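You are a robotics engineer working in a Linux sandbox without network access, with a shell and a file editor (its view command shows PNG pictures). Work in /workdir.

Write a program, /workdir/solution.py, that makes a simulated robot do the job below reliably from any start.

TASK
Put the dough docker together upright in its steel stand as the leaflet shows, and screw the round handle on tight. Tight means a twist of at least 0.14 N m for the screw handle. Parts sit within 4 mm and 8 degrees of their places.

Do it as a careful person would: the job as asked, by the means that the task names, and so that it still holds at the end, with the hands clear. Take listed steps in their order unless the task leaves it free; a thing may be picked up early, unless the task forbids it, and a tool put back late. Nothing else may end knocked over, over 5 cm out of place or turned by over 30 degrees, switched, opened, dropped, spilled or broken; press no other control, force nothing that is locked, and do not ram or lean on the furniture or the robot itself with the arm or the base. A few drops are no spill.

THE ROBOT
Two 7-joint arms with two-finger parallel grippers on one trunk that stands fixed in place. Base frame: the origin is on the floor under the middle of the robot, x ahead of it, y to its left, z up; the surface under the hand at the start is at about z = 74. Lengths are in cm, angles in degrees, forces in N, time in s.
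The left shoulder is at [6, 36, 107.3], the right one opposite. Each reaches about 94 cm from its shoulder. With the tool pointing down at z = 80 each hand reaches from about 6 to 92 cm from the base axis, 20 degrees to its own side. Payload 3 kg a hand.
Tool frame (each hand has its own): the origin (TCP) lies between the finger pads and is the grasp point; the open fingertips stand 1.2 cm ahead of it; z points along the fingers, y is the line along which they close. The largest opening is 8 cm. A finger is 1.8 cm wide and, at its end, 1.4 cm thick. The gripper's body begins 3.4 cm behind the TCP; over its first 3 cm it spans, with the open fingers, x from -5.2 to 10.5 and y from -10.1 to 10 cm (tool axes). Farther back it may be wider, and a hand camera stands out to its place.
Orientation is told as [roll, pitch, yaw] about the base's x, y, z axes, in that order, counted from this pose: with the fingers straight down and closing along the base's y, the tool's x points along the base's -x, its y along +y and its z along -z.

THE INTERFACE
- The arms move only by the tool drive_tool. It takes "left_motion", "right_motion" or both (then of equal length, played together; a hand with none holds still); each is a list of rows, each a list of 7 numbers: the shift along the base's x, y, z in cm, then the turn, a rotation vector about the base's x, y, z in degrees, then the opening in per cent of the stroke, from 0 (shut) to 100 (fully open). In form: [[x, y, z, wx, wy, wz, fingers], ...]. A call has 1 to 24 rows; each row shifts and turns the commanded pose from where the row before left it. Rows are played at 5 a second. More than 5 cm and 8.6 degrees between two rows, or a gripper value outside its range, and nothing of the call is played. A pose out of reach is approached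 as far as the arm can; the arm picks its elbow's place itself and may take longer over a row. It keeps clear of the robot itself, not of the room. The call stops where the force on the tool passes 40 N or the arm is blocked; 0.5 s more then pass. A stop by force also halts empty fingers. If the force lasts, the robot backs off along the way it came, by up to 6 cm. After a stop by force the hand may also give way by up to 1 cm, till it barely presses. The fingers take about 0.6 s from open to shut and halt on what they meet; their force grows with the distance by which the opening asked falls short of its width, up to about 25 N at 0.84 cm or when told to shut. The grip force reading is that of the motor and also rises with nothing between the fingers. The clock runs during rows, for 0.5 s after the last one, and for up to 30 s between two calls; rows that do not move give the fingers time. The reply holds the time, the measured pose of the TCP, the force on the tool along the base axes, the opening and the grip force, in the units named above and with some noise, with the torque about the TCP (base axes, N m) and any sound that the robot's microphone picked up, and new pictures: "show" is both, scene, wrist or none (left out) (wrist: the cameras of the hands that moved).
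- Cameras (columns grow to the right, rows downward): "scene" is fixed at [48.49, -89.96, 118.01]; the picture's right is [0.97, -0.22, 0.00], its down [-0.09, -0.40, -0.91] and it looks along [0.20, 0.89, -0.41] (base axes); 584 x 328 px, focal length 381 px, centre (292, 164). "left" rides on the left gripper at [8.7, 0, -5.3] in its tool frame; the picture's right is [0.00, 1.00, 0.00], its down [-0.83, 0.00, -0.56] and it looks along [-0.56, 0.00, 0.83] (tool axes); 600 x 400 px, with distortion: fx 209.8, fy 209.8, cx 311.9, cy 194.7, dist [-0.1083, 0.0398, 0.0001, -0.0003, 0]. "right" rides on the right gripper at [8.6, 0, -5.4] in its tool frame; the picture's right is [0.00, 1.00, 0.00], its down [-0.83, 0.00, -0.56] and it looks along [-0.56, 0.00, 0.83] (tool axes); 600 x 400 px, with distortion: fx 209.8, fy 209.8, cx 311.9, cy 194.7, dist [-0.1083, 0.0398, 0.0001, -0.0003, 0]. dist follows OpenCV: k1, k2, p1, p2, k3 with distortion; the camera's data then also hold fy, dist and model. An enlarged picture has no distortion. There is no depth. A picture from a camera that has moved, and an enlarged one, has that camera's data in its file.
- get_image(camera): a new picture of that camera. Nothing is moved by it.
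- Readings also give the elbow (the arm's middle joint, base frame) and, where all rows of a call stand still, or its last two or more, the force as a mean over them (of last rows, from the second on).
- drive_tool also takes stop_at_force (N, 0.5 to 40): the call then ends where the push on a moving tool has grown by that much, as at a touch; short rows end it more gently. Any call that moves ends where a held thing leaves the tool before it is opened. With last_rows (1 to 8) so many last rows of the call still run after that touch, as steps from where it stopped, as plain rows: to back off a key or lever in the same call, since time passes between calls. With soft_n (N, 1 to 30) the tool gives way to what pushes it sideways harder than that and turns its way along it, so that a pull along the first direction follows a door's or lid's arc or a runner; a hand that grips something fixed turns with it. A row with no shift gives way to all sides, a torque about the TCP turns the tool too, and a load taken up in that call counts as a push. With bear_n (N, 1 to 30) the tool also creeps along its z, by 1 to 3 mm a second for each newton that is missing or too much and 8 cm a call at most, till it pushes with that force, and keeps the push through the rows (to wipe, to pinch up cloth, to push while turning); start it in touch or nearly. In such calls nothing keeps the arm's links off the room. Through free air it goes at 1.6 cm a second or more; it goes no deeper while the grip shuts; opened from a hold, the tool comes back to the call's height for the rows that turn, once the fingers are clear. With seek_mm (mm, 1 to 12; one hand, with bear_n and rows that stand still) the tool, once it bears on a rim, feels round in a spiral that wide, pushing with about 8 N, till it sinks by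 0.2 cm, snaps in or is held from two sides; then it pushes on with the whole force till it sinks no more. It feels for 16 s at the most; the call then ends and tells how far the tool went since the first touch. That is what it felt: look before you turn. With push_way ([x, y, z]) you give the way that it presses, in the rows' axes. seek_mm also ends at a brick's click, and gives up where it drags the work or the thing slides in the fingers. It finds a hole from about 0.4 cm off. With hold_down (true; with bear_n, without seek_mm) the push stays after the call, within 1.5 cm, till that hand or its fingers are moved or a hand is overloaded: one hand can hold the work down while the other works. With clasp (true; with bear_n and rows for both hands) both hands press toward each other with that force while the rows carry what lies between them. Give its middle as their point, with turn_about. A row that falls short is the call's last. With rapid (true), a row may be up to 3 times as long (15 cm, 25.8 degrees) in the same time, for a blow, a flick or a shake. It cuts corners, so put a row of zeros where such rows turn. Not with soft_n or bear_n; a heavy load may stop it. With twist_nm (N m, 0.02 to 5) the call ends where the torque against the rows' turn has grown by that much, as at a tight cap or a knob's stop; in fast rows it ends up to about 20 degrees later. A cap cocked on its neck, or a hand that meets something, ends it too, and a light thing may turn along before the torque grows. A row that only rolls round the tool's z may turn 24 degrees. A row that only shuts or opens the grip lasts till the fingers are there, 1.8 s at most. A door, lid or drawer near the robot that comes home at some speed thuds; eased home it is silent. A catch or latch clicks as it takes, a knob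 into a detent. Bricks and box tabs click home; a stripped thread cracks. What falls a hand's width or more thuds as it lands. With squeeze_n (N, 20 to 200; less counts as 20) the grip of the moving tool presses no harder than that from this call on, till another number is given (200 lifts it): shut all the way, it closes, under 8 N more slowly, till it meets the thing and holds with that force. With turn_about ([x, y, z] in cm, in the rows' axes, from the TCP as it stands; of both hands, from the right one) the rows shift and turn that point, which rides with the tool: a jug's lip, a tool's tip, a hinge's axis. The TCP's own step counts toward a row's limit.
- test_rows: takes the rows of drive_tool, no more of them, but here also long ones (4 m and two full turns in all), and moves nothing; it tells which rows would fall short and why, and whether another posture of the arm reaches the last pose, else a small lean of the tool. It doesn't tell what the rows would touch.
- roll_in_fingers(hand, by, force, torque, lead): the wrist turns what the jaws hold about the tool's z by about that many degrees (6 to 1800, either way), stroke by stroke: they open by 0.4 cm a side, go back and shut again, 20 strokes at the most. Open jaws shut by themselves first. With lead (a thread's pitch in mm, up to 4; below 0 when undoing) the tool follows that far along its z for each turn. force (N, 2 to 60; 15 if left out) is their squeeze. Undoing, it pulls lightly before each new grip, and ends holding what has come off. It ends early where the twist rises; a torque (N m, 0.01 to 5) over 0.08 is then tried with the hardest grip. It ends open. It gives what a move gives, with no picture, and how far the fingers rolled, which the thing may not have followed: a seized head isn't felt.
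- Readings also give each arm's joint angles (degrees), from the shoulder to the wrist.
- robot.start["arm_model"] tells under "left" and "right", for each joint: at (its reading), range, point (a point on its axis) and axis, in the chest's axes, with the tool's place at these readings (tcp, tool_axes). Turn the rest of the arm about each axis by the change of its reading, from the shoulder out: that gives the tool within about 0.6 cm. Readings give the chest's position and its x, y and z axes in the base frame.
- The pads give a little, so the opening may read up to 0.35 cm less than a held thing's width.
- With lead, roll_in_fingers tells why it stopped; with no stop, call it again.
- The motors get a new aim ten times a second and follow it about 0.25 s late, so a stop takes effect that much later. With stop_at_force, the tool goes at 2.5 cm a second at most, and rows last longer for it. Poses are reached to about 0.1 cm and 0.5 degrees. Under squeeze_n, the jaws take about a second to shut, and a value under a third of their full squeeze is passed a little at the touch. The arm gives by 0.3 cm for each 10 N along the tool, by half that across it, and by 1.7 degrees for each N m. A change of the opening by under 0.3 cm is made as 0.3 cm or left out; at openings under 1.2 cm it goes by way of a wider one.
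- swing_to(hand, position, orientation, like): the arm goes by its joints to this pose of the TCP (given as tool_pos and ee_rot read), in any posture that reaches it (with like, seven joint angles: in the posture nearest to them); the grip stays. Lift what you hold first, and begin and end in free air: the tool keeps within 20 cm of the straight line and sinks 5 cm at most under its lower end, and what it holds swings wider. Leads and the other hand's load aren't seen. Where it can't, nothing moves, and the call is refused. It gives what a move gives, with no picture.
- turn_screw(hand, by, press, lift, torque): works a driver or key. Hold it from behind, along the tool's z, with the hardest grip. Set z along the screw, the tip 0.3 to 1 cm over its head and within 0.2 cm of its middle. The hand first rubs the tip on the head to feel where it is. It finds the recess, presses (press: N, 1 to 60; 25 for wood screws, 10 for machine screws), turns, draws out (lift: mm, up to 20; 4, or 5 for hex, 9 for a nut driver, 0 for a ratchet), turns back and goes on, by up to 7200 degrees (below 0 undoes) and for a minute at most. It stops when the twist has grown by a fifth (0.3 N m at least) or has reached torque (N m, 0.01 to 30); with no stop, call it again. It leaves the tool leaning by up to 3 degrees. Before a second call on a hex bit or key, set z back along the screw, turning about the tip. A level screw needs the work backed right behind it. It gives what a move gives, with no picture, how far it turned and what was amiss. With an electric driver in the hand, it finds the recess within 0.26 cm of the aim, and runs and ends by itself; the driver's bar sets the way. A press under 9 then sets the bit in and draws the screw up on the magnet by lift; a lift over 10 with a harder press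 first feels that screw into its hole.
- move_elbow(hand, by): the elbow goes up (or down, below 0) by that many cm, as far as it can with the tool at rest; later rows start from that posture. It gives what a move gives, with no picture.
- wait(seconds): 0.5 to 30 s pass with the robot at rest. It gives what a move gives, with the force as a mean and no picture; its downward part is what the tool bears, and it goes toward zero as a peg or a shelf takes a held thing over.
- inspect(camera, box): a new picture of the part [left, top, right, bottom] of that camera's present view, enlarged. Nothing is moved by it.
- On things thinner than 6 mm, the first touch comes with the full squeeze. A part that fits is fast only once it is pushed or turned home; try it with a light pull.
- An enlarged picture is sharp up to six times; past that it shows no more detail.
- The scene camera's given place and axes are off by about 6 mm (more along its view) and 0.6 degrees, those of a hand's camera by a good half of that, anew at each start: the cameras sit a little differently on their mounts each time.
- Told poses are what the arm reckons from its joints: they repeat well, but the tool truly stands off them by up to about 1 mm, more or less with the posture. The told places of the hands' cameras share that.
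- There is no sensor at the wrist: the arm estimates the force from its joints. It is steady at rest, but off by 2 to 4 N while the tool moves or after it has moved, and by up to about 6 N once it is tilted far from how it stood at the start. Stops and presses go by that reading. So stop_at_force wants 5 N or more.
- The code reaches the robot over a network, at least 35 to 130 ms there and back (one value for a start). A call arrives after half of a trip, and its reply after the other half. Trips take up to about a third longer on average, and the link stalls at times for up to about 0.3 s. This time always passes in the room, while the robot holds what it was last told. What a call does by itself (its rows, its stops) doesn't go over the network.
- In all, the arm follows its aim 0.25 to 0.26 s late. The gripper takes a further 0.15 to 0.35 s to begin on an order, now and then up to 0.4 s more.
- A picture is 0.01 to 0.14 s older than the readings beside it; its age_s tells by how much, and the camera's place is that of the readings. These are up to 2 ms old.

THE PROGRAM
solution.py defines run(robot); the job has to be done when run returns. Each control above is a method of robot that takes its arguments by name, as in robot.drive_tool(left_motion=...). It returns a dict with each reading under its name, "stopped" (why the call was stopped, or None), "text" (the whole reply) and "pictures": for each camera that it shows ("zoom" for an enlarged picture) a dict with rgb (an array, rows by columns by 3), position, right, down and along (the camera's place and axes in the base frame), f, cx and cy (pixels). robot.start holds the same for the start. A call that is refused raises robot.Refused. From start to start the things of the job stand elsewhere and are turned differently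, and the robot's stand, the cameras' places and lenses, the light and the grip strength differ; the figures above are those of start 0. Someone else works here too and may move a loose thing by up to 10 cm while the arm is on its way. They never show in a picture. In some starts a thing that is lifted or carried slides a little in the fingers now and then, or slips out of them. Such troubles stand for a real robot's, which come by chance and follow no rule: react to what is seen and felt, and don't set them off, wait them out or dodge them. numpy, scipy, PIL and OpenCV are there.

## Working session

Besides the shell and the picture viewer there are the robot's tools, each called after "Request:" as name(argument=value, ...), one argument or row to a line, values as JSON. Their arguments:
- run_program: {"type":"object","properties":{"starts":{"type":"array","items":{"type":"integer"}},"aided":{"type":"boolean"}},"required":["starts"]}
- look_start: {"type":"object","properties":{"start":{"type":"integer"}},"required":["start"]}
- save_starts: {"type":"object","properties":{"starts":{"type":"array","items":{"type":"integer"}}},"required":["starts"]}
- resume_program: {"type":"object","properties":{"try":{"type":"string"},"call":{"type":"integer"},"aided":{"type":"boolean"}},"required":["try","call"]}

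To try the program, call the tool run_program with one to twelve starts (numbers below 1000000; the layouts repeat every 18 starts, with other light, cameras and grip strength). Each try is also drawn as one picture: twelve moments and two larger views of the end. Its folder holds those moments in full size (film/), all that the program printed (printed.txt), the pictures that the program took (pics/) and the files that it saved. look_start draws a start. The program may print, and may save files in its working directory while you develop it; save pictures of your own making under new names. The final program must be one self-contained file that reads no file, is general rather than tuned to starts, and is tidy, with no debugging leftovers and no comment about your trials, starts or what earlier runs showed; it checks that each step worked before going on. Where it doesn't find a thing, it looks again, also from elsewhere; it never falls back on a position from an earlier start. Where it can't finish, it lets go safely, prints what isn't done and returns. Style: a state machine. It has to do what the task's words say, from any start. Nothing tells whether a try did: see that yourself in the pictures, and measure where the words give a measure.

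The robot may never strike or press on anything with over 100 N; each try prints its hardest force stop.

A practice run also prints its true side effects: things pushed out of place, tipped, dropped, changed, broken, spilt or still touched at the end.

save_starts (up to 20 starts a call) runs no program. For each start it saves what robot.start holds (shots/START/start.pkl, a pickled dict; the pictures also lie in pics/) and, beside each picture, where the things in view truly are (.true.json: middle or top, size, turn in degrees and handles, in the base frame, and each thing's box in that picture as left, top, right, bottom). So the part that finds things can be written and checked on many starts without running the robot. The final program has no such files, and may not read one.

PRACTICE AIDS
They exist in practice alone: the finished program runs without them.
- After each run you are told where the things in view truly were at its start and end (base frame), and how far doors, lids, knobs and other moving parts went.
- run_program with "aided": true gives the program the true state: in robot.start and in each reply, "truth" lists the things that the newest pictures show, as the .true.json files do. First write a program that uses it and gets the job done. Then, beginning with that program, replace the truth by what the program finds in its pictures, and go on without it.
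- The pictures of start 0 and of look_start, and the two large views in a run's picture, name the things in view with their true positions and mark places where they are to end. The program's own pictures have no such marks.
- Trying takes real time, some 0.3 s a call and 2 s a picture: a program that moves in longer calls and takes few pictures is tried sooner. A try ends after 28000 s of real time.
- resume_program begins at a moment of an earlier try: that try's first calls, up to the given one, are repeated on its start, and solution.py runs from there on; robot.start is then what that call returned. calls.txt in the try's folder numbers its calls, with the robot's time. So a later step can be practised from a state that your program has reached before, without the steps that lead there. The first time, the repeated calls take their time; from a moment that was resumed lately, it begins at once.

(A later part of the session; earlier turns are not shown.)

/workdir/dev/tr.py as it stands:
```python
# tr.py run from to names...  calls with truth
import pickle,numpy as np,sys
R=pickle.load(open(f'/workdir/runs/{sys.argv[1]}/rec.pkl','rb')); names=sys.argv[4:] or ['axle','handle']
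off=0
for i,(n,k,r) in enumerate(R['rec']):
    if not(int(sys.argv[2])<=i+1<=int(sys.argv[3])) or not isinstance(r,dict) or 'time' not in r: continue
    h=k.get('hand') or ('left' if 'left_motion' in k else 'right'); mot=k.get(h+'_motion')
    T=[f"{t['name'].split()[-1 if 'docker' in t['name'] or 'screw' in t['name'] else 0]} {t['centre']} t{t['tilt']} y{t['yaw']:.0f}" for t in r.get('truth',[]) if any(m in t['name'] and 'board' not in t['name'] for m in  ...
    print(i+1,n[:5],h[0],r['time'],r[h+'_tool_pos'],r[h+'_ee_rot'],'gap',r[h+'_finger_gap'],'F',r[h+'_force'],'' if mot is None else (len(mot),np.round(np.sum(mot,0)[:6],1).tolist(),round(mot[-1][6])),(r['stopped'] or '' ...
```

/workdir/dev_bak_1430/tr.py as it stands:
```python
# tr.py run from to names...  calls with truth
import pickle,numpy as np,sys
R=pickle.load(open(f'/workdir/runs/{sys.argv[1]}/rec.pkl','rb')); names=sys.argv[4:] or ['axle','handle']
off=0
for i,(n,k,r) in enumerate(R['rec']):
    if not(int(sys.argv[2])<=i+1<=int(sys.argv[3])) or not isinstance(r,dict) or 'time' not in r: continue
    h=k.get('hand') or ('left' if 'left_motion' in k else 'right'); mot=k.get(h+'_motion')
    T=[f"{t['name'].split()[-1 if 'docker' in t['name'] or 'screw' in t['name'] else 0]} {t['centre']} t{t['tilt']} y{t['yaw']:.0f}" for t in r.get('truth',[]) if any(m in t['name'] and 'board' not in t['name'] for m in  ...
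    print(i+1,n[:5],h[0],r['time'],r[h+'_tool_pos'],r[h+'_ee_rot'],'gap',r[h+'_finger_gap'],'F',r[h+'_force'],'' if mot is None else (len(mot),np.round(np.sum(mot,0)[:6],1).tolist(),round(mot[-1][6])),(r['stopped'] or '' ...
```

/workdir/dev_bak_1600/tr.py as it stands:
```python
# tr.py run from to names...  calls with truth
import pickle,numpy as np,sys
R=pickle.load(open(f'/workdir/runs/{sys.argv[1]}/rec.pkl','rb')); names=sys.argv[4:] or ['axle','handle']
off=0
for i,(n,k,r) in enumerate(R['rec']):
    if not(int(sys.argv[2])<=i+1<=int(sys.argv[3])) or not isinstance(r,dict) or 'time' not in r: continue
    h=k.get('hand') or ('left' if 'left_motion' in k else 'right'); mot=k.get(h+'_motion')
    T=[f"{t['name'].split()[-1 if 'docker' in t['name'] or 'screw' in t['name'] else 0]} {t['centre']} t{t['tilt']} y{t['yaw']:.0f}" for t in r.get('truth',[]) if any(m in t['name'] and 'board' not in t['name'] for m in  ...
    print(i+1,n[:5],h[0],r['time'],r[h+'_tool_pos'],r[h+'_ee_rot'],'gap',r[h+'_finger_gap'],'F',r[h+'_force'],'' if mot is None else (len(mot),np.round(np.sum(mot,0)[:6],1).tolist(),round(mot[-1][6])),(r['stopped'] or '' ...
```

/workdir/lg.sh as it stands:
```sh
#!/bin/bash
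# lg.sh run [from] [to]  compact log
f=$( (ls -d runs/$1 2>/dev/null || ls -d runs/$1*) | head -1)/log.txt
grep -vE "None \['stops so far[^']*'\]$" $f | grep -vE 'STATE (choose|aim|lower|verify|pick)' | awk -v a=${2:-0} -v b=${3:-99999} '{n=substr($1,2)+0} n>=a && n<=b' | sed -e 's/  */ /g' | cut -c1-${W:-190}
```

```bash
cd /workdir && f() { W=190 ./lg.sh $1 $2 $3 | grep -vE "move_elbow|swing_to|fixtures|views|loose|STATE (recover|measure|survey)|stop_at_force" | cut -c1-190; }; f 024_start22 85 160 | head -30;  echo; f 024_start19 85 460 | awk '/fit#/{l=$0; next} {if(l)print l; l=""; print}' | head -60
```

```text
[91 t110] DROPPED axle ('rows', np.int64(13)) [56.95 6.01 99.1 -0.1 0.1 15.7 ]
[92 t112] SETBACK the axle slipped out of the fingers
[120 t144] fit#13 axle [117, 119] [ 71.1 -22.32 94.38] axis [0.06 0.04 1. ] tilt 4.3 yaw -0.1 score 0.05 (0.0s)
[124 t147] fit#14 axle [121, 123] [ 70.46 -22.11 94.67] axis [ 0.04 -0.01 1. ] tilt 2.4 yaw 0.0 score 0.08 (0.1s)
[130 t156] fit#15 axle [126, 129] [73.35 16.71 74.5 ] axis [ 0.78 0.63 -0.02] tilt 91.4 yaw -55.2 score 0.66 (0.8s)
[130 t156] fit#16 axle [126, 129] [73.36 16.48 74.83] axis [0.78 0.63 0.03] tilt 88.3 yaw -47.6 score 0.76 (0.8s)
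[130 t156] fit#17 axle [126, 129] [73.31 16.52 74.94] axis [0.77 0.63 0.04] tilt 87.6 yaw -45.9 score 0.70 (0.1s)
[130 t156] fit#18 axle [126, 129] [73.4 16.52 74.84] axis [0.78 0.63 0.03] tilt 88.0 yaw -46.8 score 0.74 (0.0s)
[135 t162] fit#19 pin wheel [132, 134] [75.71 16.47 75.26] axis [0.33 0.06 0.94] tilt 19.5 yaw 24.4 score 0.79 (1.6s)
[135 t162] plan axle None without [] (1.1s)
[135 t162] plan axle None without ['pin wheel'] (1.1s)
[135 t162] SETBACK no axle is in sight and within reach
[155 t188] plan axle None without [] (1.2s)
[155 t188] plan axle None without ['pin wheel'] (1.1s)
[155 t188] SETBACK no axle is in sight and within reach

[85 t99] fit#17 axle [32, 34, 84] [ 70.54 -21.93 94.8 ] axis [-0. -0. 1.] tilt 0.1 yaw -0.3 score 0.66 (0.1s)
[92 t108] DROPPED axle ('rows', np.int64(11)) [58.43 2.34 99.25 0.3 0.2 16.5 ]
[93 t110] SETBACK the axle slipped out of the fingers
[130 t149] fit#22 axle [126, 129] [37.57 -5.12 75.87] axis [-1. 0.02 0.06] tilt 86.4 yaw -158.6 score 0.62 (0.0s)
[130 t149] plan axle left [40.57 -5.18 75.99 -1.53 13.59 -1.39] held [2.88 0. 0.81] tau 100 gap 2.8 cost 2.5 without [] (7.6s)
[134 t165] fit#23 axle [126, 129, 133] [37.57 -5.27 76.14] axis [-1. 0. 0.08] tilt 85.2 yaw -167.1 score 0.46 (0.0s)
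[138 t170] drive_tool left {} pos [40.55, -5.26, 80.31] [-1.3, 14.9, -0.4] F [0.2, 1.8, -1.3] T [-0.13, -0.09, -0.38] gap 0.0 | stopped in row 5 (left hand): the held thing left the tool; th
[138 t170] SETBACK the axle slipped out of the fingers
[172 t205] fit#27 axle [168, 171] [38.2 -5.33 75.63] axis [-1. -0. 0.03] tilt 88.3 yaw -90.3 score 0.55 (0.0s)
[172 t205] plan axle right [41.2 -5.33 75.84 2.84 21.71 1.23] held [ 2.71 -0. 1.3 ] tau 110 gap 2.8 cost 2.8 without [] (7.5s)
[175 t217] fit#28 axle [168, 171, 174] [38.11 -5.48 75.94] axis [-1. -0.02 0.05] tilt 87.3 yaw -89.8 score 0.56 (0.1s)
[181 t224] STATE set_down 0
[184 t228] inhand#29 axle [183] [ 2.66 -0.05 1.25] moved [-0. -0.04 0.02] [-0.13 -0.36 0.33] scores [0.99 1. 0.99 0.28 0.99 0.23] gap 0.9
[196 t243] fit#33 axle [192, 195] [45.77 0.99 74.85] axis [-0.68 -0.73 -0.12] tilt 97.1 yaw -42.7 score 0.58 (0.0s)
[196 t243] plan axle left [ 47.82 3.15 75.92 -3.05 37.1 -134.5 ] held [-3.02 -0. -0.94] tau 60 gap 2.8 cost 4.4 without [] (5.2s)
[199 t257] fit#34 axle [192, 195, 198] [45.86 0.95 74.95] axis [-0.7 -0.71 -0.08] tilt 94.6 yaw -44.3 score 0.29 (0.1s)
[199 t257] SETBACK the axle is not where it was
[243 t308] fit#39 axle [239, 242] [46.18 1.02 74.33] axis [-0.68 -0.73 -0.12] tilt 96.8 yaw -42.3 score 0.58 (0.8s)
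[243 t308] SETBACK no axle is in sight and within reach
[276 t347] fit#45 axle [272, 275] [45.9 0.94 74.65] axis [-0.68 -0.73 -0.12] tilt 96.7 yaw -42.8 score 0.53 (0.0s)
[276 t347] plan axle left [ 47.95 3.1 75.93 -2.38 36.65 -134.26] held [-3.15 0. -0.75] tau 60 gap 2.8 cost 5.0 without [] (4.0s)
[278 t357] fit#46 axle [272, 275, 277] [45.92 0.94 75.06] axis [-0.7 -0.71 -0.05] tilt 93.1 yaw -44.4 score 0.30 (0.1s)
[278 t357] SETBACK the axle is not where it was
[320 t406] fit#51 axle [317, 319] [46.15 1.01 74.37] axis [-0.68 -0.72 -0.12] tilt 96.6 yaw -42.6 score 0.57 (0.8s)
[320 t406] SETBACK no axle is in sight and within reach
[356 t448] fit#55 axle [352, 355] [45.69 0.93 74.8 ] axis [-0.68 -0.72 -0.11] tilt 96.5 yaw -43.2 score 0.56 (0.9s)
[356 t448] plan axle left [ 47.7 3.23 75.91 -1.47 46. -134.49] held [-2.66 0. -1.58] tau 50 gap 2.8 cost 3.9 without [] (7.0s)
[359 t463] fit#56 axle [352, 355, 358] [45.25 1.29 75.24] axis [-0.71 -0.7 -0.09] tilt 94.9 yaw -45.1 score 0.39 (0.1s)
[359 t463] SETBACK the axle is not where it was
[402 t513] fit#61 axle [398, 401] [46.07 1.18 74.05] axis [-0.69 -0.71 -0.14] tilt 97.9 yaw -26.4 score 0.52 (0.8s)
[402 t513] plan axle left [ 48.12 3.72 75.98 7.3 46. -129.11] held [-2.8 -0. -1.44] tau 50 gap 2.8 cost 5.4 without [] (5.8s)
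[405 t526] fit#62 axle [398, 401, 404] [45.76 1.85 75.2 ] axis [-0.73 -0.69 -0.05] tilt 92.9 yaw -39.1 score 0.45 (0.1s)
[410 t532] STATE set_down 0
[413 t538] inhand#63 axle [412] [-2.95 -0.02 -2.02] moved [-0.13 -0.02 -0.58] [7.32 0.02 5.37] scores [0.72 0.68 0.27 0.27 0.62 0.57] gap 0.94
[426 t554] fit#65 axle [422, 425] [48.39 -7.25 93.61] axis [ 0. -0. 1.] tilt 0.2 yaw -105.3 score 0.67 (0.0s)
[426 t554] plan axle left [ 48.39 -7.24 90.91 0.12 0.12 -45.26] held [-0. 0. -2.7] tau 0 gap 2.8 cost 0.9 without [] (1.5s)
[430 t562] fit#66 axle [422, 425, 429] [48.36 -7.24 93.64] axis [ 0. -0. 1.] tilt 0.2 yaw -105.4 score 0.67 (0.1s)
[443 t577] inhand#67 axle [442] [ 0.23 -0.06 -2.64] moved [ 0.28 -0.06 0.01] [-0.26 -1.51 3.92] scores [0.71 0.72 0.11 0.2 0.71 0.43] gap 0.97
[443 t577] mouth#68 [438, 441] [64.43 -3.64 73.85] axis [-0. -0. 1.] tilt 0.0 yaw 0.3 score 0.54
[448 t582] probe axle (0, 0) sunk 0.55 of 4.65
[450 t586] probe axle (0.16, 0) sunk 4.19 of 4.65
```

```bash
cd /workdir && export OMP_NUM_THREADS=1 OPENBLAS_NUM_THREADS=1; python3 dev/tr.py 024_start21 125 140 "docker axle" | cut -c1-200; python3 dev/tr.py 024_start19 125 140 "docker axle" | cut -c1-200 | awk 'NR%3==0';  python3 dev/tr.py 024_start19 165 200 "docker axle" | cut -c1-200| awk 'NR%3==0'; python3 dev/rv.py 024_start19 3 0.7 f23 f34 f62 f63 f67; cp /tmp/m.png /tmp/m1.png; python3 dev/rv.py 024_start21 3 0.7 f17 f18 f19
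```

```text
125 move_ r 147.5 [64.25, -15.29, 98.9] [0.1, -0.3, 31.4] gap 8.0 F [-0.2, 0.7, -1.1]    | axle [62.9, -0.9, 83.8] t0 y-90
127 drive r 149.5 [50.79, 6.68, 98.92] [0.0, -0.2, 31.3] gap 8.0 F [0.8, -0.7, 1.7] (7, [-13.5, 22.0, 0.0, 0.0, 0.0, 0.0], 100)   | axle [62.9, -0.9, 83.8] t0 y-90
128 move_ r 150.4 [50.8, 6.66, 98.94] [0.1, -0.3, 31.3] gap 8.0 F [0.6, -0.8, 1.8]    | axle [62.9, -0.9, 83.8] t0 y-90
130 drive r 155.4 [62.92, -0.85, 95.94] [0.5, -0.4, 29.8] gap 2.79 F [0.4, -0.7, 0.2] (7, [12.2, -7.5, -3.0, 0.2, -0.1, -1.7], 35)   | axle [62.9, -0.9, 83.8] t0 y-90
131 move_ r 156.2 [62.92, -0.85, 95.96] [0.5, -0.4, 29.8] gap 2.79 F [0.4, -0.7, 0.5]    | axle [62.9, -0.9, 83.8] t0 y-90
133 drive r 157.2 [62.92, -0.84, 93.94] [0.5, -0.4, 29.7] gap 2.79 F [-0.3, 1.1, 0.9] (1, [-0.0, -0.0, -2.0, -0.0, 0.0, 0.1], 35)   | axle [62.9, -0.9, 83.8] t0 y-90
134 drive r 157.9 [63.02, -0.9, 93.92] [0.0, 0.2, 30.2] gap 2.79 F [-0.9, 0.9, 0.0] (1, [0.1, -0.0, 0.0, -0.4, -0.0, 0.4], 35)   | axle [62.9, -0.9, 83.8] t0 y-90
135 drive r 159.7 [63.03, -0.86, 90.85] [0.0, 0.3, 30.2] gap 2.79 F [0.2, 0.5, 1.3] (1, [-0.0, 0.0, -3.1, 0.0, 0.0, 0.0], 35)   | axle [62.9, -0.9, 83.8] t0 y-90
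136 drive r 160.8 [63.05, -0.87, 90.85] [0.0, 0.3, 30.2] gap 0.97 F [0.3, 0.6, 1.5] (1, [0.0, 0.0, 0.0, 0.0, 0.0, 0.0], 0)   | axle [62.9, -0.9, 83.8] t0 y-90
137 drive r 162.6 [63.01, -0.9, 95.35] [0.0, 0.3, 30.2] gap 0.97 F [0.5, 0.6, -1.9] (5, [0.0, 0.0, 4.5, 0.0, 0.0, 0.0], 0)   | axle [62.9, -0.9, 88.3] t0 y-90
138 drive r 163.8 [58.93, 2.22, 98.96] [-0.2, 0.7, 44.3] gap 0.97 F [0.7, -0.7, -1.4] (3, [-4.1, 3.1, 3.6, -0.7, 0.4, 14.4], 0)   | axle [58.8, 2.1, 91.9] t0 y-76
139 move_ r 164.7 [58.91, 2.25, 98.96] [-0.2, 0.6, 44.3] gap 0.97 F [0.9, -0.6, -1.3]    | axle [58.8, 2.1, 92.0] t0 y-76
129 move_ r 149.4 [40.58, 1.5, 99.01] [-0.1, 0.1, 32.8] gap 8.0 F [0.2, -2.1, -0.1]    | axle [47.1, -5.4, 75.5] t87 y-91
133 move_ l 164.7 [40.6, -5.01, 80.13] [-1.4, 13.6, -1.5] gap 2.81 F [-1.1, 0.0, -0.5]    | axle [47.1, -5.4, 75.5] t87 y-91
137 drive l 168.3 [40.56, -5.21, 76.12] [-1.3, 15.0, -0.5] gap 0.9 F [-0.6, -0.1, -0.9] (1, [0.0, 0.0, 0.0, 0.0, 0.0, 0.0], 0)   | axle [47.1, -5.2, 75.5] t87 y-90
140 drive l 171.7 [40.56, -5.25, 85.27] [-1.3, 14.9, -0.4] gap 1.01 F [-1.1, 0.8, -1.2] (3, [0.0, 0.0, 5.0, 0.0, 0.0, 0.0], 12)   | axle [47.0, -5.4, 75.5] t87 y-89
170 drive r 204.5 [40.97, 1.47, 99.0] [0.0, 0.1, 33.0] gap 8.0 F [-0.1, -3.4, -0.5] (7, [-13.9, 21.8, 0.0, 0.0, 0.0, 0.0], 100)   | axle [47.0, -5.4, 75.5] t87 y-89
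174 move_ r 217.4 [41.23, -5.58, 80.01] [3.3, 21.7, 1.5] gap 2.77 F [1.1, -2.7, 0.0]    | axle [47.0, -5.4, 75.5] t87 y-89
178 drive r 219.8 [41.11, -5.51, 78.63] [3.0, 22.3, 1.9] gap 2.77 F [1.1, -1.9, 0.0] (1, [-0.1, 0.0, -0.0, -0.1, -0.1, -0.4], 35)   | axle [47.0, -5.4, 75.5] t87 y-89
181 drive r 224.2 [41.04, -5.43, 80.57] [3.0, 22.6, 1.9] gap 0.9 F [1.4, -2.4, 0.1] (5, [0.0, 0.0, 4.5, 0.0, 0.0, 0.0], 0)   | axle [46.9, -5.3, 79.9] t86 y-89
185 drive r 229.2 [48.04, 4.23, 76.81] [-0.1, 19.0, 45.1] gap 0.94 F [1.3, -2.7, 1.7] (1, [-0.0, 0.0, -1.3, -0.3, 0.2, 0.4], 0)   | axle [52.2, 8.4, 76.7] t92 y-45
188 drive r 233.1 [48.0, 4.1, 75.57] [0.0, 20.2, 45.1] gap 3.04 F [0.8, -1.8, 0.8] (1, [0.0, 0.0, 0.0, 0.0, 0.0, 0.0], 38)   | axle [52.1, 8.3, 76.3] t95 y-46
191 swing r 238.8 [41.97, -36.0, 102.0] [0.0, 0.2, 0.0] gap 3.04 F [-0.5, -2.0, 0.0]    | axle [52.1, 8.3, 76.3] t95 y-46
195 move_ l 243.3 [45.76, 4.18, 98.98] [-0.2, -0.1, -23.7] gap 8.0 F [-1.5, 1.1, -1.2]    | axle [52.1, 8.3, 76.3] t95 y-46
200 drive l 258.0 [47.84, 3.0, 80.85] [-3.1, 37.3, -134.6] gap 3.74 F [1.4, 2.5, -0.8] (1, [0.0, 0.0, 0.0, 0.0, 0.0, 0.0], 47)   | axle [52.1, 8.3, 76.3] t95 y-46
```

View /tmp/m1.png

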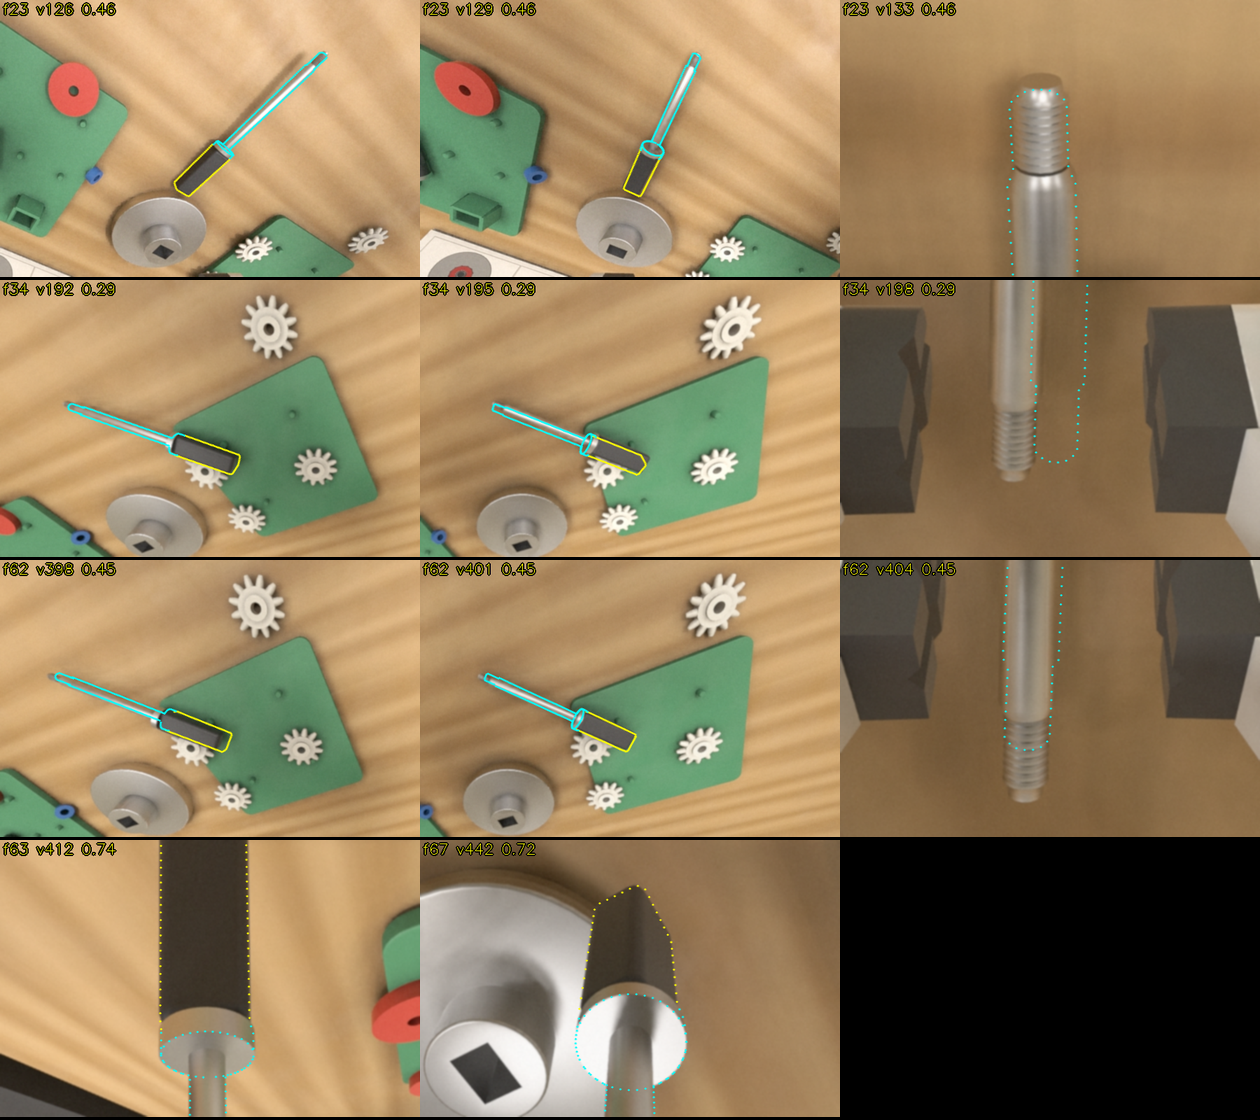

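View /tmp/m.png

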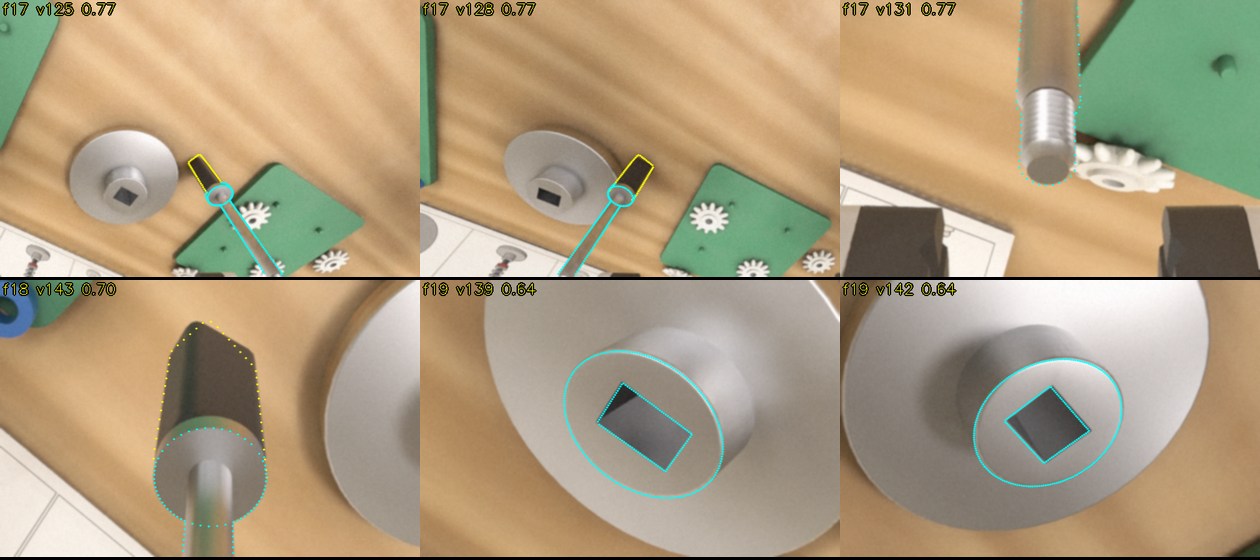

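```bash
cd /workdir && wc -l dev/p*.py && cat dev/p0_base.py dev/p1_vision.py dev/p2_models.py
```

```text
  121 dev/p0_base.py
  215 dev/p1_vision.py
  155 dev/p2_models.py
  268 dev/p3_arm.py
  348 dev/p4_scene.py
  192 dev/p5_find.py
  402 dev/p6_job.py
 1701 total
"""Put the dough docker together in its stand and screw the handle on.

Lengths are in cm and angles in degrees. A "frame" is a 4x4 matrix; a "pose" is
[x, y, z, roll, pitch, yaw] of a tool, with the yaw counted on past a half turn.
"""
import collections
import contextlib
import itertools

import cv2
import numpy as np
from scipy import ndimage
from scipy.spatial.transform import Rotation

# ---------------------------------------------------------------- geometry

X, Y, Z = np.eye(3)
TOOL_DOWN = np.diag([-1.0, 1.0, -1.0])


def unit(v):
    return v / np.maximum(np.linalg.norm(v, axis=-1, keepdims=True), 1e-9)


def turn(vector):
    """Rotation matrix of a rotation vector."""
    return Rotation.from_rotvec(vector, degrees=True).as_matrix()


def turn_vector(matrix):
    return Rotation.from_matrix(matrix).as_rotvec(degrees=True)


def turn_onto(a, b):
    """The least rotation that takes direction a to direction b."""
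    axis = np.cross(a, b)
    return turn(unit(axis if np.linalg.norm(axis) > 1e-9 else X) * angle(a, b))


def angle(a, b):
    return np.degrees(np.arccos(np.clip((unit(a) * unit(b)).sum(-1), -1, 1)))


def heading(v):
    return np.degrees(np.arctan2(v[..., 1], v[..., 0]))


def wrap(a, period=360):
    return (a + period / 2) % period - period / 2


def apart(a, b):
    """Distance of two points as seen from above."""
    return np.linalg.norm(np.asarray(a)[..., :2] - np.asarray(b)[..., :2], axis=-1)


def frame(position=(0, 0, 0), rotation=np.eye(3)):
    """One frame, or many of many positions or rotations."""
    result = np.zeros(np.broadcast_shapes(np.shape(position)[:-1], np.shape(rotation)[:-2]) + (4, 4))
    result[..., :3, :3], result[..., :3, 3], result[..., 3, 3] = rotation, position, 1
    return result


def level(position, yaw=0.0):
    return frame(position, turn(np.multiply.outer(yaw, Z)))


def inverse(f):
    return frame(-f[:3, :3].T @ f[:3, 3], f[:3, :3].T)


def carry(f, points):
    """Points of frame f, told in the frame that f is told in."""
    return np.asarray(points) @ f[:3, :3].T + f[:3, 3]


def tool_axes(poses):
    return Rotation.from_euler("xyz", np.asarray(poses)[..., 3:], degrees=True).as_matrix() @ TOOL_DOWN


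def frame_of(pose):
    return frame(pose[:3], tool_axes(pose))


def pose_of(f):
    turns = Rotation.from_matrix(f[..., :3, :3] @ TOOL_DOWN).as_euler("xyz", degrees=True)
    return np.concatenate([f[..., :3, 3], turns], axis=-1)


def pose_near(f, other):
    """The pose of a frame, with the yaw that is nearest to another pose's."""
    pose = pose_of(f)
    pose[5] = other[5] + wrap(pose[5] - other[5])
    return pose


def shifted(pose, shift):
    return np.asarray(pose) + np.r_[shift, 0, 0, 0]


def trace(poses):
    """Closely spaced poses on the straight lines from each pose to the next."""
    return np.vstack([np.linspace(a, b, int(max(np.linalg.norm((b - a)[:3]) / 1.5, np.abs(b - a)[3:].max() / 6)) + 2)
                      for a, b in zip(poses, poses[1:])])


def circle(radius, z, count=48):
    a = np.arange(count) * 2 * np.pi / count
    return np.c_[radius * np.cos(a), radius * np.sin(a), np.full(count, z)]


def lathe(*profile, count=48):
    """Points on a round convex body with the given (radius, z) profile."""
    return np.vstack([circle(r, z, count) for r, z in profile])


def block(*values):
    """Every combination of the given values, one in each row."""
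    return np.array(list(itertools.product(*values)), float)


# ---------------------------------------------------------------- pictures

WOOD = np.array([0.26, -0.41])  # log(R/G), log(B/G) of the table top in a neutral picture


def soft(value, width):
    return np.clip(0.5 + value / (2 * width), 0, 1)


class View:
    """An undistorted picture and the frame of its camera."""

    def __init__(self, picture, tone=(*WOOD, 4.85)):
        rgb = np.ascontiguousarray(picture["rgb"])
        self.f, self.centre = picture["f"], np.array([picture["cx"], picture["cy"]])
        if picture.get("dist") is not None:
            lens = np.array([[self.f, 0, self.centre[0]], [0, self.f, self.centre[1]], [0, 0, 1]])
            rgb = cv2.undistort(rgb, lens, np.array(picture["dist"], float))
        axes = np.c_[picture["right"], picture["down"], picture["along"]]
        self.camera = frame(picture["position"], Rotation.from_matrix(axes).as_matrix())
        self.size = np.array(rgb.shape[1::-1])
        self.logs = np.log(cv2.GaussianBlur(rgb.astype(np.float32), (0, 0), 1.0 if self.f > 400 else 0.7) + 6)
        self.tone = tone  # the wood's two colour ratios and its log brightness in this camera
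        self.hidden = np.zeros(rgb.shape[:2], np.uint8)
        self.maps = {}

    def seen_from(self, f):
        """The same view, with its camera told in frame f."""
        other = object.__new__(View)
        other.__dict__.update(self.__dict__, camera=inverse(f) @ self.camera)
        return other

    def local(self, points):
        return (points - self.camera[:3, 3]) @ self.camera[:3, :3]

    def project(self, points):
        p = self.local(points)
        return p[..., :2] / np.maximum(p[..., 2:], 0.3) * self.f + self.centre

    def inside(self, pixels, margin=2):
        return np.all((pixels >= margin) & (pixels <= self.size - 1 - margin), axis=-1)

    def read(self, image, pixels):
        pixels = np.asarray(pixels, np.float32)
        flat = pixels.ndim == 2
        values = cv2.remap(image, pixels[None] if flat else pixels, None, cv2.INTER_LINEAR,
                           borderMode=cv2.BORDER_REPLICATE)
        return values[0] if flat else values

    def paint(self, bodies, mask=None):
        """Mask of convex bodies, each given by its points."""
        mask = np.zeros_like(self.hidden) if mask is None else mask
        for body in bodies:
            hull = cv2.convexHull(np.clip(self.project(body), -2e4, 2e4).astype(np.float32))
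            cv2.fillConvexPoly(mask, np.round(hull * 8).astype(np.int32), 1, shift=3)
        return mask

    def colour(self, name):
        """How well each pixel shows the named colour, from 0 to 1."""
        if name not in self.maps:
            red = self.logs[..., 0] - self.logs[..., 1] + WOOD[0] - self.tone[0]
            blue = self.logs[..., 2] - self.logs[..., 1] + WOOD[1] - self.tone[1]
            light = self.logs.mean(2) - self.tone[2]
            grey = np.minimum.reduce([soft(blue - 0.6 * red + 0.38, 0.1), soft(red + 0.2, 0.1),
                                      soft(0.13 - blue, 0.08), soft(0.3 - red, 0.08)])
            self.maps[name] = {
                "red": lambda: soft(red + 0.5 * blue - 0.33, 0.2),
                "blue": lambda: soft(blue - 0.4 * red - 0.22, 0.2),
                "green": lambda: np.minimum(soft(-0.15 - red, 0.15), soft(-0.1 - blue, 0.1)),
                "wood": lambda: np.minimum.reduce([soft(red - 0.1, 0.08), soft(0.55 - red, 0.1),
                                                   soft(-0.25 - blue, 0.08), soft(light + 0.8, 0.2)]),
                "grey": lambda: grey,
                "pale": lambda: np.minimum(grey, soft(light + 0.6, 0.2)),
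                "black": lambda: np.minimum(grey, soft(-0.4 - light, 0.2)),
                "rough": lambda: soft(cv2.morphologyEx(light, cv2.MORPH_GRADIENT, np.ones((5, 5))) - 0.2, 0.1),
                "dark": lambda: soft(-0.75 - light, 0.6),
                "any": lambda: np.zeros_like(light),
            }[name]().astype(np.float32)
        return self.maps[name]

    def layers(self, name):
        """The three log colours and the named colour's map, as one image."""
        if (name, "layers") not in self.maps:
            self.maps[name, "layers"] = np.dstack([self.logs, self.colour(name)])
        return self.maps[name, "layers"]


class Shape:
    """A thing's edges: the outline of its convex bodies, and lines on its faces.

    The plain bodies lack its colour. A line is given as its points, the normals of the face that it
    lies on, and whether the colour ends there.
    """

    def __init__(self, colour, bodies=(), lines=(), plain=()):
        self.colour, self.lines = colour, list(lines)
        self.bodies = list(bodies) + list(plain)
        self.coloured = [True] * len(bodies) + [False] * len(plain)

    def edges(self, place, view, count=160):
        """Points along the edges in view, their outward normals, and whether the colour ends there."""
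        pieces = []
        for body, coloured in zip(self.bodies, self.coloured):
            hull = cv2.convexHull(view.project(carry(place, body)).astype(np.float32), returnPoints=False).ravel()
            pieces.append((body[hull], body[np.roll(hull, -1)], np.tile((coloured, True), (len(hull), 1))))
        eye = carry(inverse(place), view.camera[:3, 3])
        for line, face, coloured in self.lines:
            k = np.flatnonzero((unit(eye - line) * face).sum(1)[:-1] > 0.12)
            pieces.append((line[k], line[k + 1], np.tile((coloured, False), (len(k), 1))))
        starts, ends, flags = (np.vstack(column) for column in zip(*pieces))
        if not len(starts):
            return starts, starts[:, :2], flags[:, 0]
        a, b = view.project(carry(place, starts)), view.project(carry(place, ends))
        lengths = np.minimum(np.linalg.norm(b - a, axis=1), 900)
        run = np.cumsum(lengths)
        marks = np.arange(1.0, run[-1], np.clip(run[-1] / count, 2, 12))
        k = np.searchsorted(run, marks)
        points = ends[k] - ((run[k] - marks) / lengths[k])[:, None] * (ends - starts)[k]
        normals = unit(b - a)[k, ::-1] * [1, -1]
        pixels = view.project(carry(place, points))
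        keep = view.inside(pixels)
        if keep.any():
            keep &= view.read(view.hidden, pixels) == 0
            if len(self.bodies) > 1:
                whole = view.paint([carry(place, body) for body in self.bodies])
                keep &= ~flags[k, 1] | (view.read(whole, np.round(pixels + 2.2 * normals)) == 0)
        return points[keep], normals[keep], flags[k, 0][keep]


def edge_strength(view, colour, pixels, normals, coloured, reach):
    """Offsets along each normal and how much an edge shows there, from 0 to 1."""
    step = max(1.0, reach / 16)
    offsets = np.arange(-reach - step, reach + step + 0.01, step)
    profile = view.read(view.layers(colour), pixels[:, None] + offsets[:, None] * normals[:, None])
    change = profile[:, 2:] - profile[:, :-2]
    contrast = np.linalg.norm(change[..., :3], axis=2)
    contrast = contrast / (contrast + 0.14)
    if colour == "any":
        return offsets[1:-1], contrast
    ending = np.clip(-change[..., 3], 0, None)
    share = (coloured * (0.55 - 0.4 * profile[:, -1, 3]))[:, None]
    return offsets[1:-1], (1 - share) * contrast + share * ending / (ending + 0.1)


def find_edges(view, colour, pixels, normals, coloured, reach):
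    """For each pixel: how far along its normal the likeliest edge lies, and its strength."""
    offsets, strength = edge_strength(view, colour, pixels, normals, coloured, reach)
    rows = np.arange(len(pixels))
    peaks = np.zeros_like(strength)
    peaks[:, 1:-1] = strength[:, 1:-1] * (strength[:, 1:-1] >= np.maximum(strength[:, :-2], strength[:, 2:]))
    best = np.clip(np.argmax(peaks * (1 - 0.45 * (offsets / reach) ** 2), axis=1), 1, len(offsets) - 2)
    left, top, right = (strength[rows, best + i] for i in (-1, 0, 1))
    between = np.clip(0.5 * (left - right) / np.minimum(left - 2 * top + right, -1e-6), -0.5, 0.5)
    return offsets[best] + between * (offsets[1] - offsets[0]), peaks[rows, best]


def best_shift(view, shape, place, reach):
    """The shift in the picture, up to reach pixels, that lays the shape best on edges."""
    points, normals, coloured = shape.edges(place, view)
    if len(points) < 10:
        return np.zeros(2)
    span = int(reach * 1.42) + 2
    offsets, strength = edge_strength(view, shape.colour, view.project(carry(place, points)), normals, coloured, span)
    line = np.arange(-reach, reach + 0.01, max(1.0, reach / 30))
    shifts = np.stack(np.meshgrid(line, line), -1).reshape(-1, 2)
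    column = (shifts @ normals.T - offsets[0]) / (offsets[1] - offsets[0])
    votes = view.read(strength.astype(np.float32) ** 2,
                      np.dstack([column, np.broadcast_to(np.arange(len(points)), column.shape)])).mean(1)
    return shifts[np.argmax(votes * (1 - 0.1 * (shifts ** 2).sum(1) / reach ** 2))]


def fit(sights, guess, spread, reaches=(16, 10, 6, 4, 3), search=0.0, slack=1.0):
    """Lay a thing on its edges in several views; gives its frame and the share of edge that is met.

    sights: (view, shape) pairs. spread: how far the guess may be off, as three shifts and three
    turns. search: how far to look for it first. slack: scales how far the views may disagree.
    """
    place = guess.copy()
    ranges = np.array([np.linalg.norm(view.local(place[:3, 3])) for view, _ in sights])
    scales = np.array([view.f for view, _ in sights]) / ranges
    shifts = np.array([best_shift(view, shape, place, min(search * scale, 110)) if search else np.zeros(2)
                       for (view, shape), scale in zip(sights, scales)])
    loose = np.repeat(slack * scales * (0.005 + 0.0025 * ranges), 2)
    prior = 1 / np.r_[spread, loose] ** 2
    met = [0.0]
    for reach in reaches:
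        normal, gradient, met = np.diag(prior), np.zeros(len(prior)), []
        off = np.r_[place[:3, 3] - guess[:3, 3], turn_vector(place[:3, :3] @ guess[:3, :3].T), shifts.ravel()]
        for i, (view, shape) in enumerate(sights):
            points, normals, coloured = shape.edges(place, view)
            if len(points) < 10:
                met.append(0.0)
                continue
            points = carry(place, points)
            pixels = view.project(points) + shifts[i]
            miss, strength = find_edges(view, shape.colour, pixels, normals, coloured, reach)
            local = view.local(points)
            pull = np.c_[normals, -(normals * local[:, :2]).sum(1) / local[:, 2]] * (view.f / local[:, 2:])
            pull = pull @ view.camera[:3, :3].T
            rows = np.zeros((len(points), len(prior)))
            rows[:, :3] = pull
            rows[:, 3:6] = np.radians(np.cross(points - place[:3, 3], pull))
            rows[:, 6 + 2 * i:8 + 2 * i] = normals
            trust = np.clip(strength / 0.3 - 1, 0, 1)
            weight = trust / (1 + (miss / (0.4 * reach)) ** 2) * 60 / len(points)
            normal += rows.T @ (rows * weight[:, None])
            gradient += rows.T @ (weight * miss)
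            met.append(np.mean(trust * np.exp(-0.5 * (miss / 1.5) ** 2)))
        step = np.linalg.solve(normal, gradient - prior * off)
        place = frame(place[:3, 3] + step[:3], turn(step[3:6]) @ place[:3, :3])
        shifts = shifts + step[6:].reshape(-1, 2)
    discord = np.max(np.abs(shifts.ravel()) / loose)
    return place, 0.5 * (np.mean(met) + np.min(met)) / (1 + (discord / 6) ** 4)


# ---------------------------------------------------------------- the things of the job


class Solid:
    """An upright prism on a rounded rectangle; with no half sides it is a cylinder."""

    def __init__(self, radius, low, high, half=(0, 0), at=(0, 0)):
        self.radius, self.low, self.high, self.half, self.at = radius, low, high, np.array(half), np.array(at)
        ring = circle(radius, 0, 48) @ turn(Z * 3.75)
        ring[:, :2] += np.sign(ring[:, :2]) * half + at
        self.points = np.vstack([ring + Z * low, ring + Z * high])

    def distance(self, points):
        side = np.linalg.norm(np.maximum(np.abs(points[..., :2] - self.at) - self.half, 0), axis=-1) - self.radius
        up = np.maximum(self.low - points[..., 2], points[..., 2] - self.high)
        return np.hypot(np.maximum(side, 0), np.maximum(up, 0)) + np.minimum(np.maximum(side, up), 0)

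    def rim(self, side):
        """The edge of its top (1) or bottom (-1) face."""
        return self.points[np.r_[0:48, 0] + 48 * (side > 0)], side * Z, False

    def rims(self):
        return [self.rim(1), self.rim(-1)]


class Kind:
    """A sort of thing: the room it takes, how it looks and, for a part, how it is held.

    A part's z runs up the axle. width lies between the jaws, grips are the places along z where it may
    be held, azimuths the ways round z, and it fits in its place at every multiple of period. A pad
    touches it at span to either side of the grip.
    """

    def __init__(self, name, solids, shape, width=0.0, grips=(0.0,), azimuths=np.arange(0, 360, 7.5), period=15, span=0.0):
        self.name, self.solids, self.shape = name, solids, shape
        self.width, self.grips, self.azimuths, self.period, self.span = width, grips, azimuths, period, span
        self.points = np.vstack([solid.points for solid in solids])
        self.low, self.high = self.points[:, 2].min(), self.points[:, 2].max()
        self.radius = apart(self.points, (0, 0)).max()
        self.mark = Z * (solids[-1].low + solids[-1].high) / 2  # the middle of what is seen best from afar

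    def distance(self, points):
        return np.min([solid.distance(points) for solid in self.solids], axis=0)


def ring_kind(name, colour, radius):
    body, bore = Solid(radius, -0.5, 0.5), Solid(0.54, -0.5, 0.5)
    return Kind(name, [body], Shape(colour, [body.points], body.rims() + bore.rims()), width=2 * radius)


def pin_wheel_kind():
    boss, hub, bore = Solid(1.09, -0.7, 0.7), Solid(1.8, -0.4, 0.4), Solid(0.53, -0.7, 0.7)
    pin = lathe((0.36, 1.6), (0.36, 2.075), (0.2, 2.67), (0.12, 2.75), count=12) @ turn(Y * 90).T
    shape = Shape("grey", [boss.points, hub.points] + [pin @ turn(Z * a).T for a in range(0, 360, 30)],
                  boss.rims() + hub.rims() + bore.rims())
    solids = [boss, Solid(2.2, -0.38, 0.38), Solid(2.75, -0.15, 0.15)]
    return Kind("pin wheel", solids, shape, width=5.4, azimuths=np.arange(15.0, 360, 30), period=30, span=0.6)


def handle_kind():
    """Its steel ferrule is at the lower end."""
    ferrule, bore = Solid(1.24, -3.5, -3.0), Solid(0.42, -3.5, -2.0)
    grip, cap = Solid(1.22, -3.0, 3.0), Solid(0.89, 3.0, 3.5)
    seam = grip.rim(-1)[0][::-1]
    shape = Shape("black", [np.vstack([grip.points, cap.points])],
                  [ferrule.rim(-1), bore.rim(-1), cap.rim(1), (seam, unit(seam * [1, 1, 0]), True)], [ferrule.points])
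    return Kind("handle", [ferrule, cap, grip], shape, width=2.4, grips=(1.9, 0.0, -1.5, -2.5))


def axle_kind():
    """Its frame lies at the tip of the thread."""
    solids = [Solid(0.4, -1.4, 0), Solid(0.5, -12, -1.4), Solid(1.3, -12.6, -12), Solid(0.3, -19.6, -12.6, half=(0.6, 0.9))]
    return Kind("axle", solids, axle_shape(-19.6), width=1.0, grips=(-3.0,), period=180)


def axle_shape(lowest):
    """The axle from its tip down to where it is hidden."""
    collar, thread = Solid(1.3, -12.6, -12), lathe((0.4, -1.4), (0.4, -0.1), (0.3, 0))
    rod = Solid(0.5, max(lowest, -12), -1.4).points
    if lowest > -12.1:
        return Shape("any", [thread, rod], [Solid(0.3, -1, 0).rim(1)])
    grip = np.vstack([Solid(radius, z, -12.6, half=(0.6, 0.9)).points for radius, z in ((0.3, lowest + 0.15), (0.15, lowest))])
    return Shape("black", [grip], [collar.rim(1)], plain=[collar.points, rod, thread])


def board_kind(name, length, pegs, extras=()):
    plate = Solid(1.3, 0, 1.2, half=(length / 2 - 1.3, 8.7))
    solids = [plate, *extras] + [Solid(0.4, 1.2, 2.0, at=peg) for peg in pegs]
    return Kind(name, solids, Shape("green", [solid.points for solid in (plate, *extras)], [plate.rim(1)]))


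def stand_kind():
    disc, boss = Solid(7.0, 0, 2.0), Solid(2.6, 2.0, 5.2)
    return Kind("stand", [disc, boss], Shape("grey", [disc.points, boss.points], [disc.rim(1), boss.rim(1)]))


def leaflet_kind():
    """Its frame lies in the middle of the sheet's foot, with x up the sheet."""
    sheet = Solid(0.1, -12, -0.25, half=(15.0, 20.9), at=(15.1, 0))
    return Kind("leaflet", [sheet], Shape("grey", [block((0.2, 30.25), (-21, 21), (0,))]))


def pads_shape(gap):
    """The edges of the two black finger pads, in the tool's frame."""
    seams = np.array([[[0.861, 0.945, 0.8], [0.871, 0.94, -0.45]], [[0.7, 0.8, -0.534], [-0.7, 0.8, -0.535]],
                      [[0.86, 0.1, 1.014], [0.86, 0.7, 1.029]], [[-0.84, 0.6, -0.517], [-0.84, 0.05, -0.503]]])
    seams = seams + Y * gap / 2
    return Shape("dark", lines=[(line, unit(X - Z), True) for line in (*seams, *(seams * [1, -1, 1])[:, ::-1])])


GUIDE, SPACER = ring_kind("guide wheel", "red", 2.6), ring_kind("spacer", "blue", 1.1)
PIN_WHEEL, HANDLE, AXLE = pin_wheel_kind(), handle_kind(), axle_kind()
STAND, LEAFLET = stand_kind(), leaflet_kind()
HOLDER = Solid(0.05, 1.2, 4.2, half=(1.85, 2.15), at=(7, 5.5))
AXLE_BOARD = board_kind("axle board", 23, [(0, -4), (0, 1.5), (0, 7), (-7.5, -4), (-7.5, 5.5)],
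                        [HOLDER, Solid(1.7, 1.2, 2.8, at=(7, -3.5))])
PIN_BOARD = board_kind("pin wheel board", 21, [(4, -5), (4, 4), (-6, 4), (-6, -5)])
SOCKET = Shape("any", lines=[Solid(2.57, 2, 5.2).rim(1), Solid(0.01, 1, 5.2, half=(0.94, 1.24)).rim(1)])
STANDING_AXLE = axle_shape(-15.4)
TABLE = 74.0
SOCKET_FLOOR = 1.0  # over the table
LEAFLET_LEAN = 61.1  # from the level
COLLAR_TOP, THREAD = -12.0, 1.4  # along the axle

# The leaflet's steps, from the stand up.
ORDER = [AXLE, GUIDE, PIN_WHEEL, SPACER, PIN_WHEEL, SPACER, PIN_WHEEL, SPACER, PIN_WHEEL, GUIDE, HANDLE]


class Thing:
    """A thing in the room, and the views in which it was measured."""

    def __init__(self, kind, place):
        self.kind, self.place, self.views = kind, place, []

    @property
    def middle(self):
        return carry(self.place, self.kind.mark)

    @property
    def points(self):
        return carry(self.place, self.kind.points)

    @property
    def bodies(self):
        return [carry(self.place, solid.points) for solid in self.kind.solids]

    @property
    def shape(self):
        """Its edges; an upright axle's foot may be hidden in the holder or the stand."""
        return STANDING_AXLE if self.kind is AXLE and self.place[2, 2] > 0.9 else self.kind.shape

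    def distance(self, points):
        return self.kind.distance(carry(inverse(self.place), points))
```

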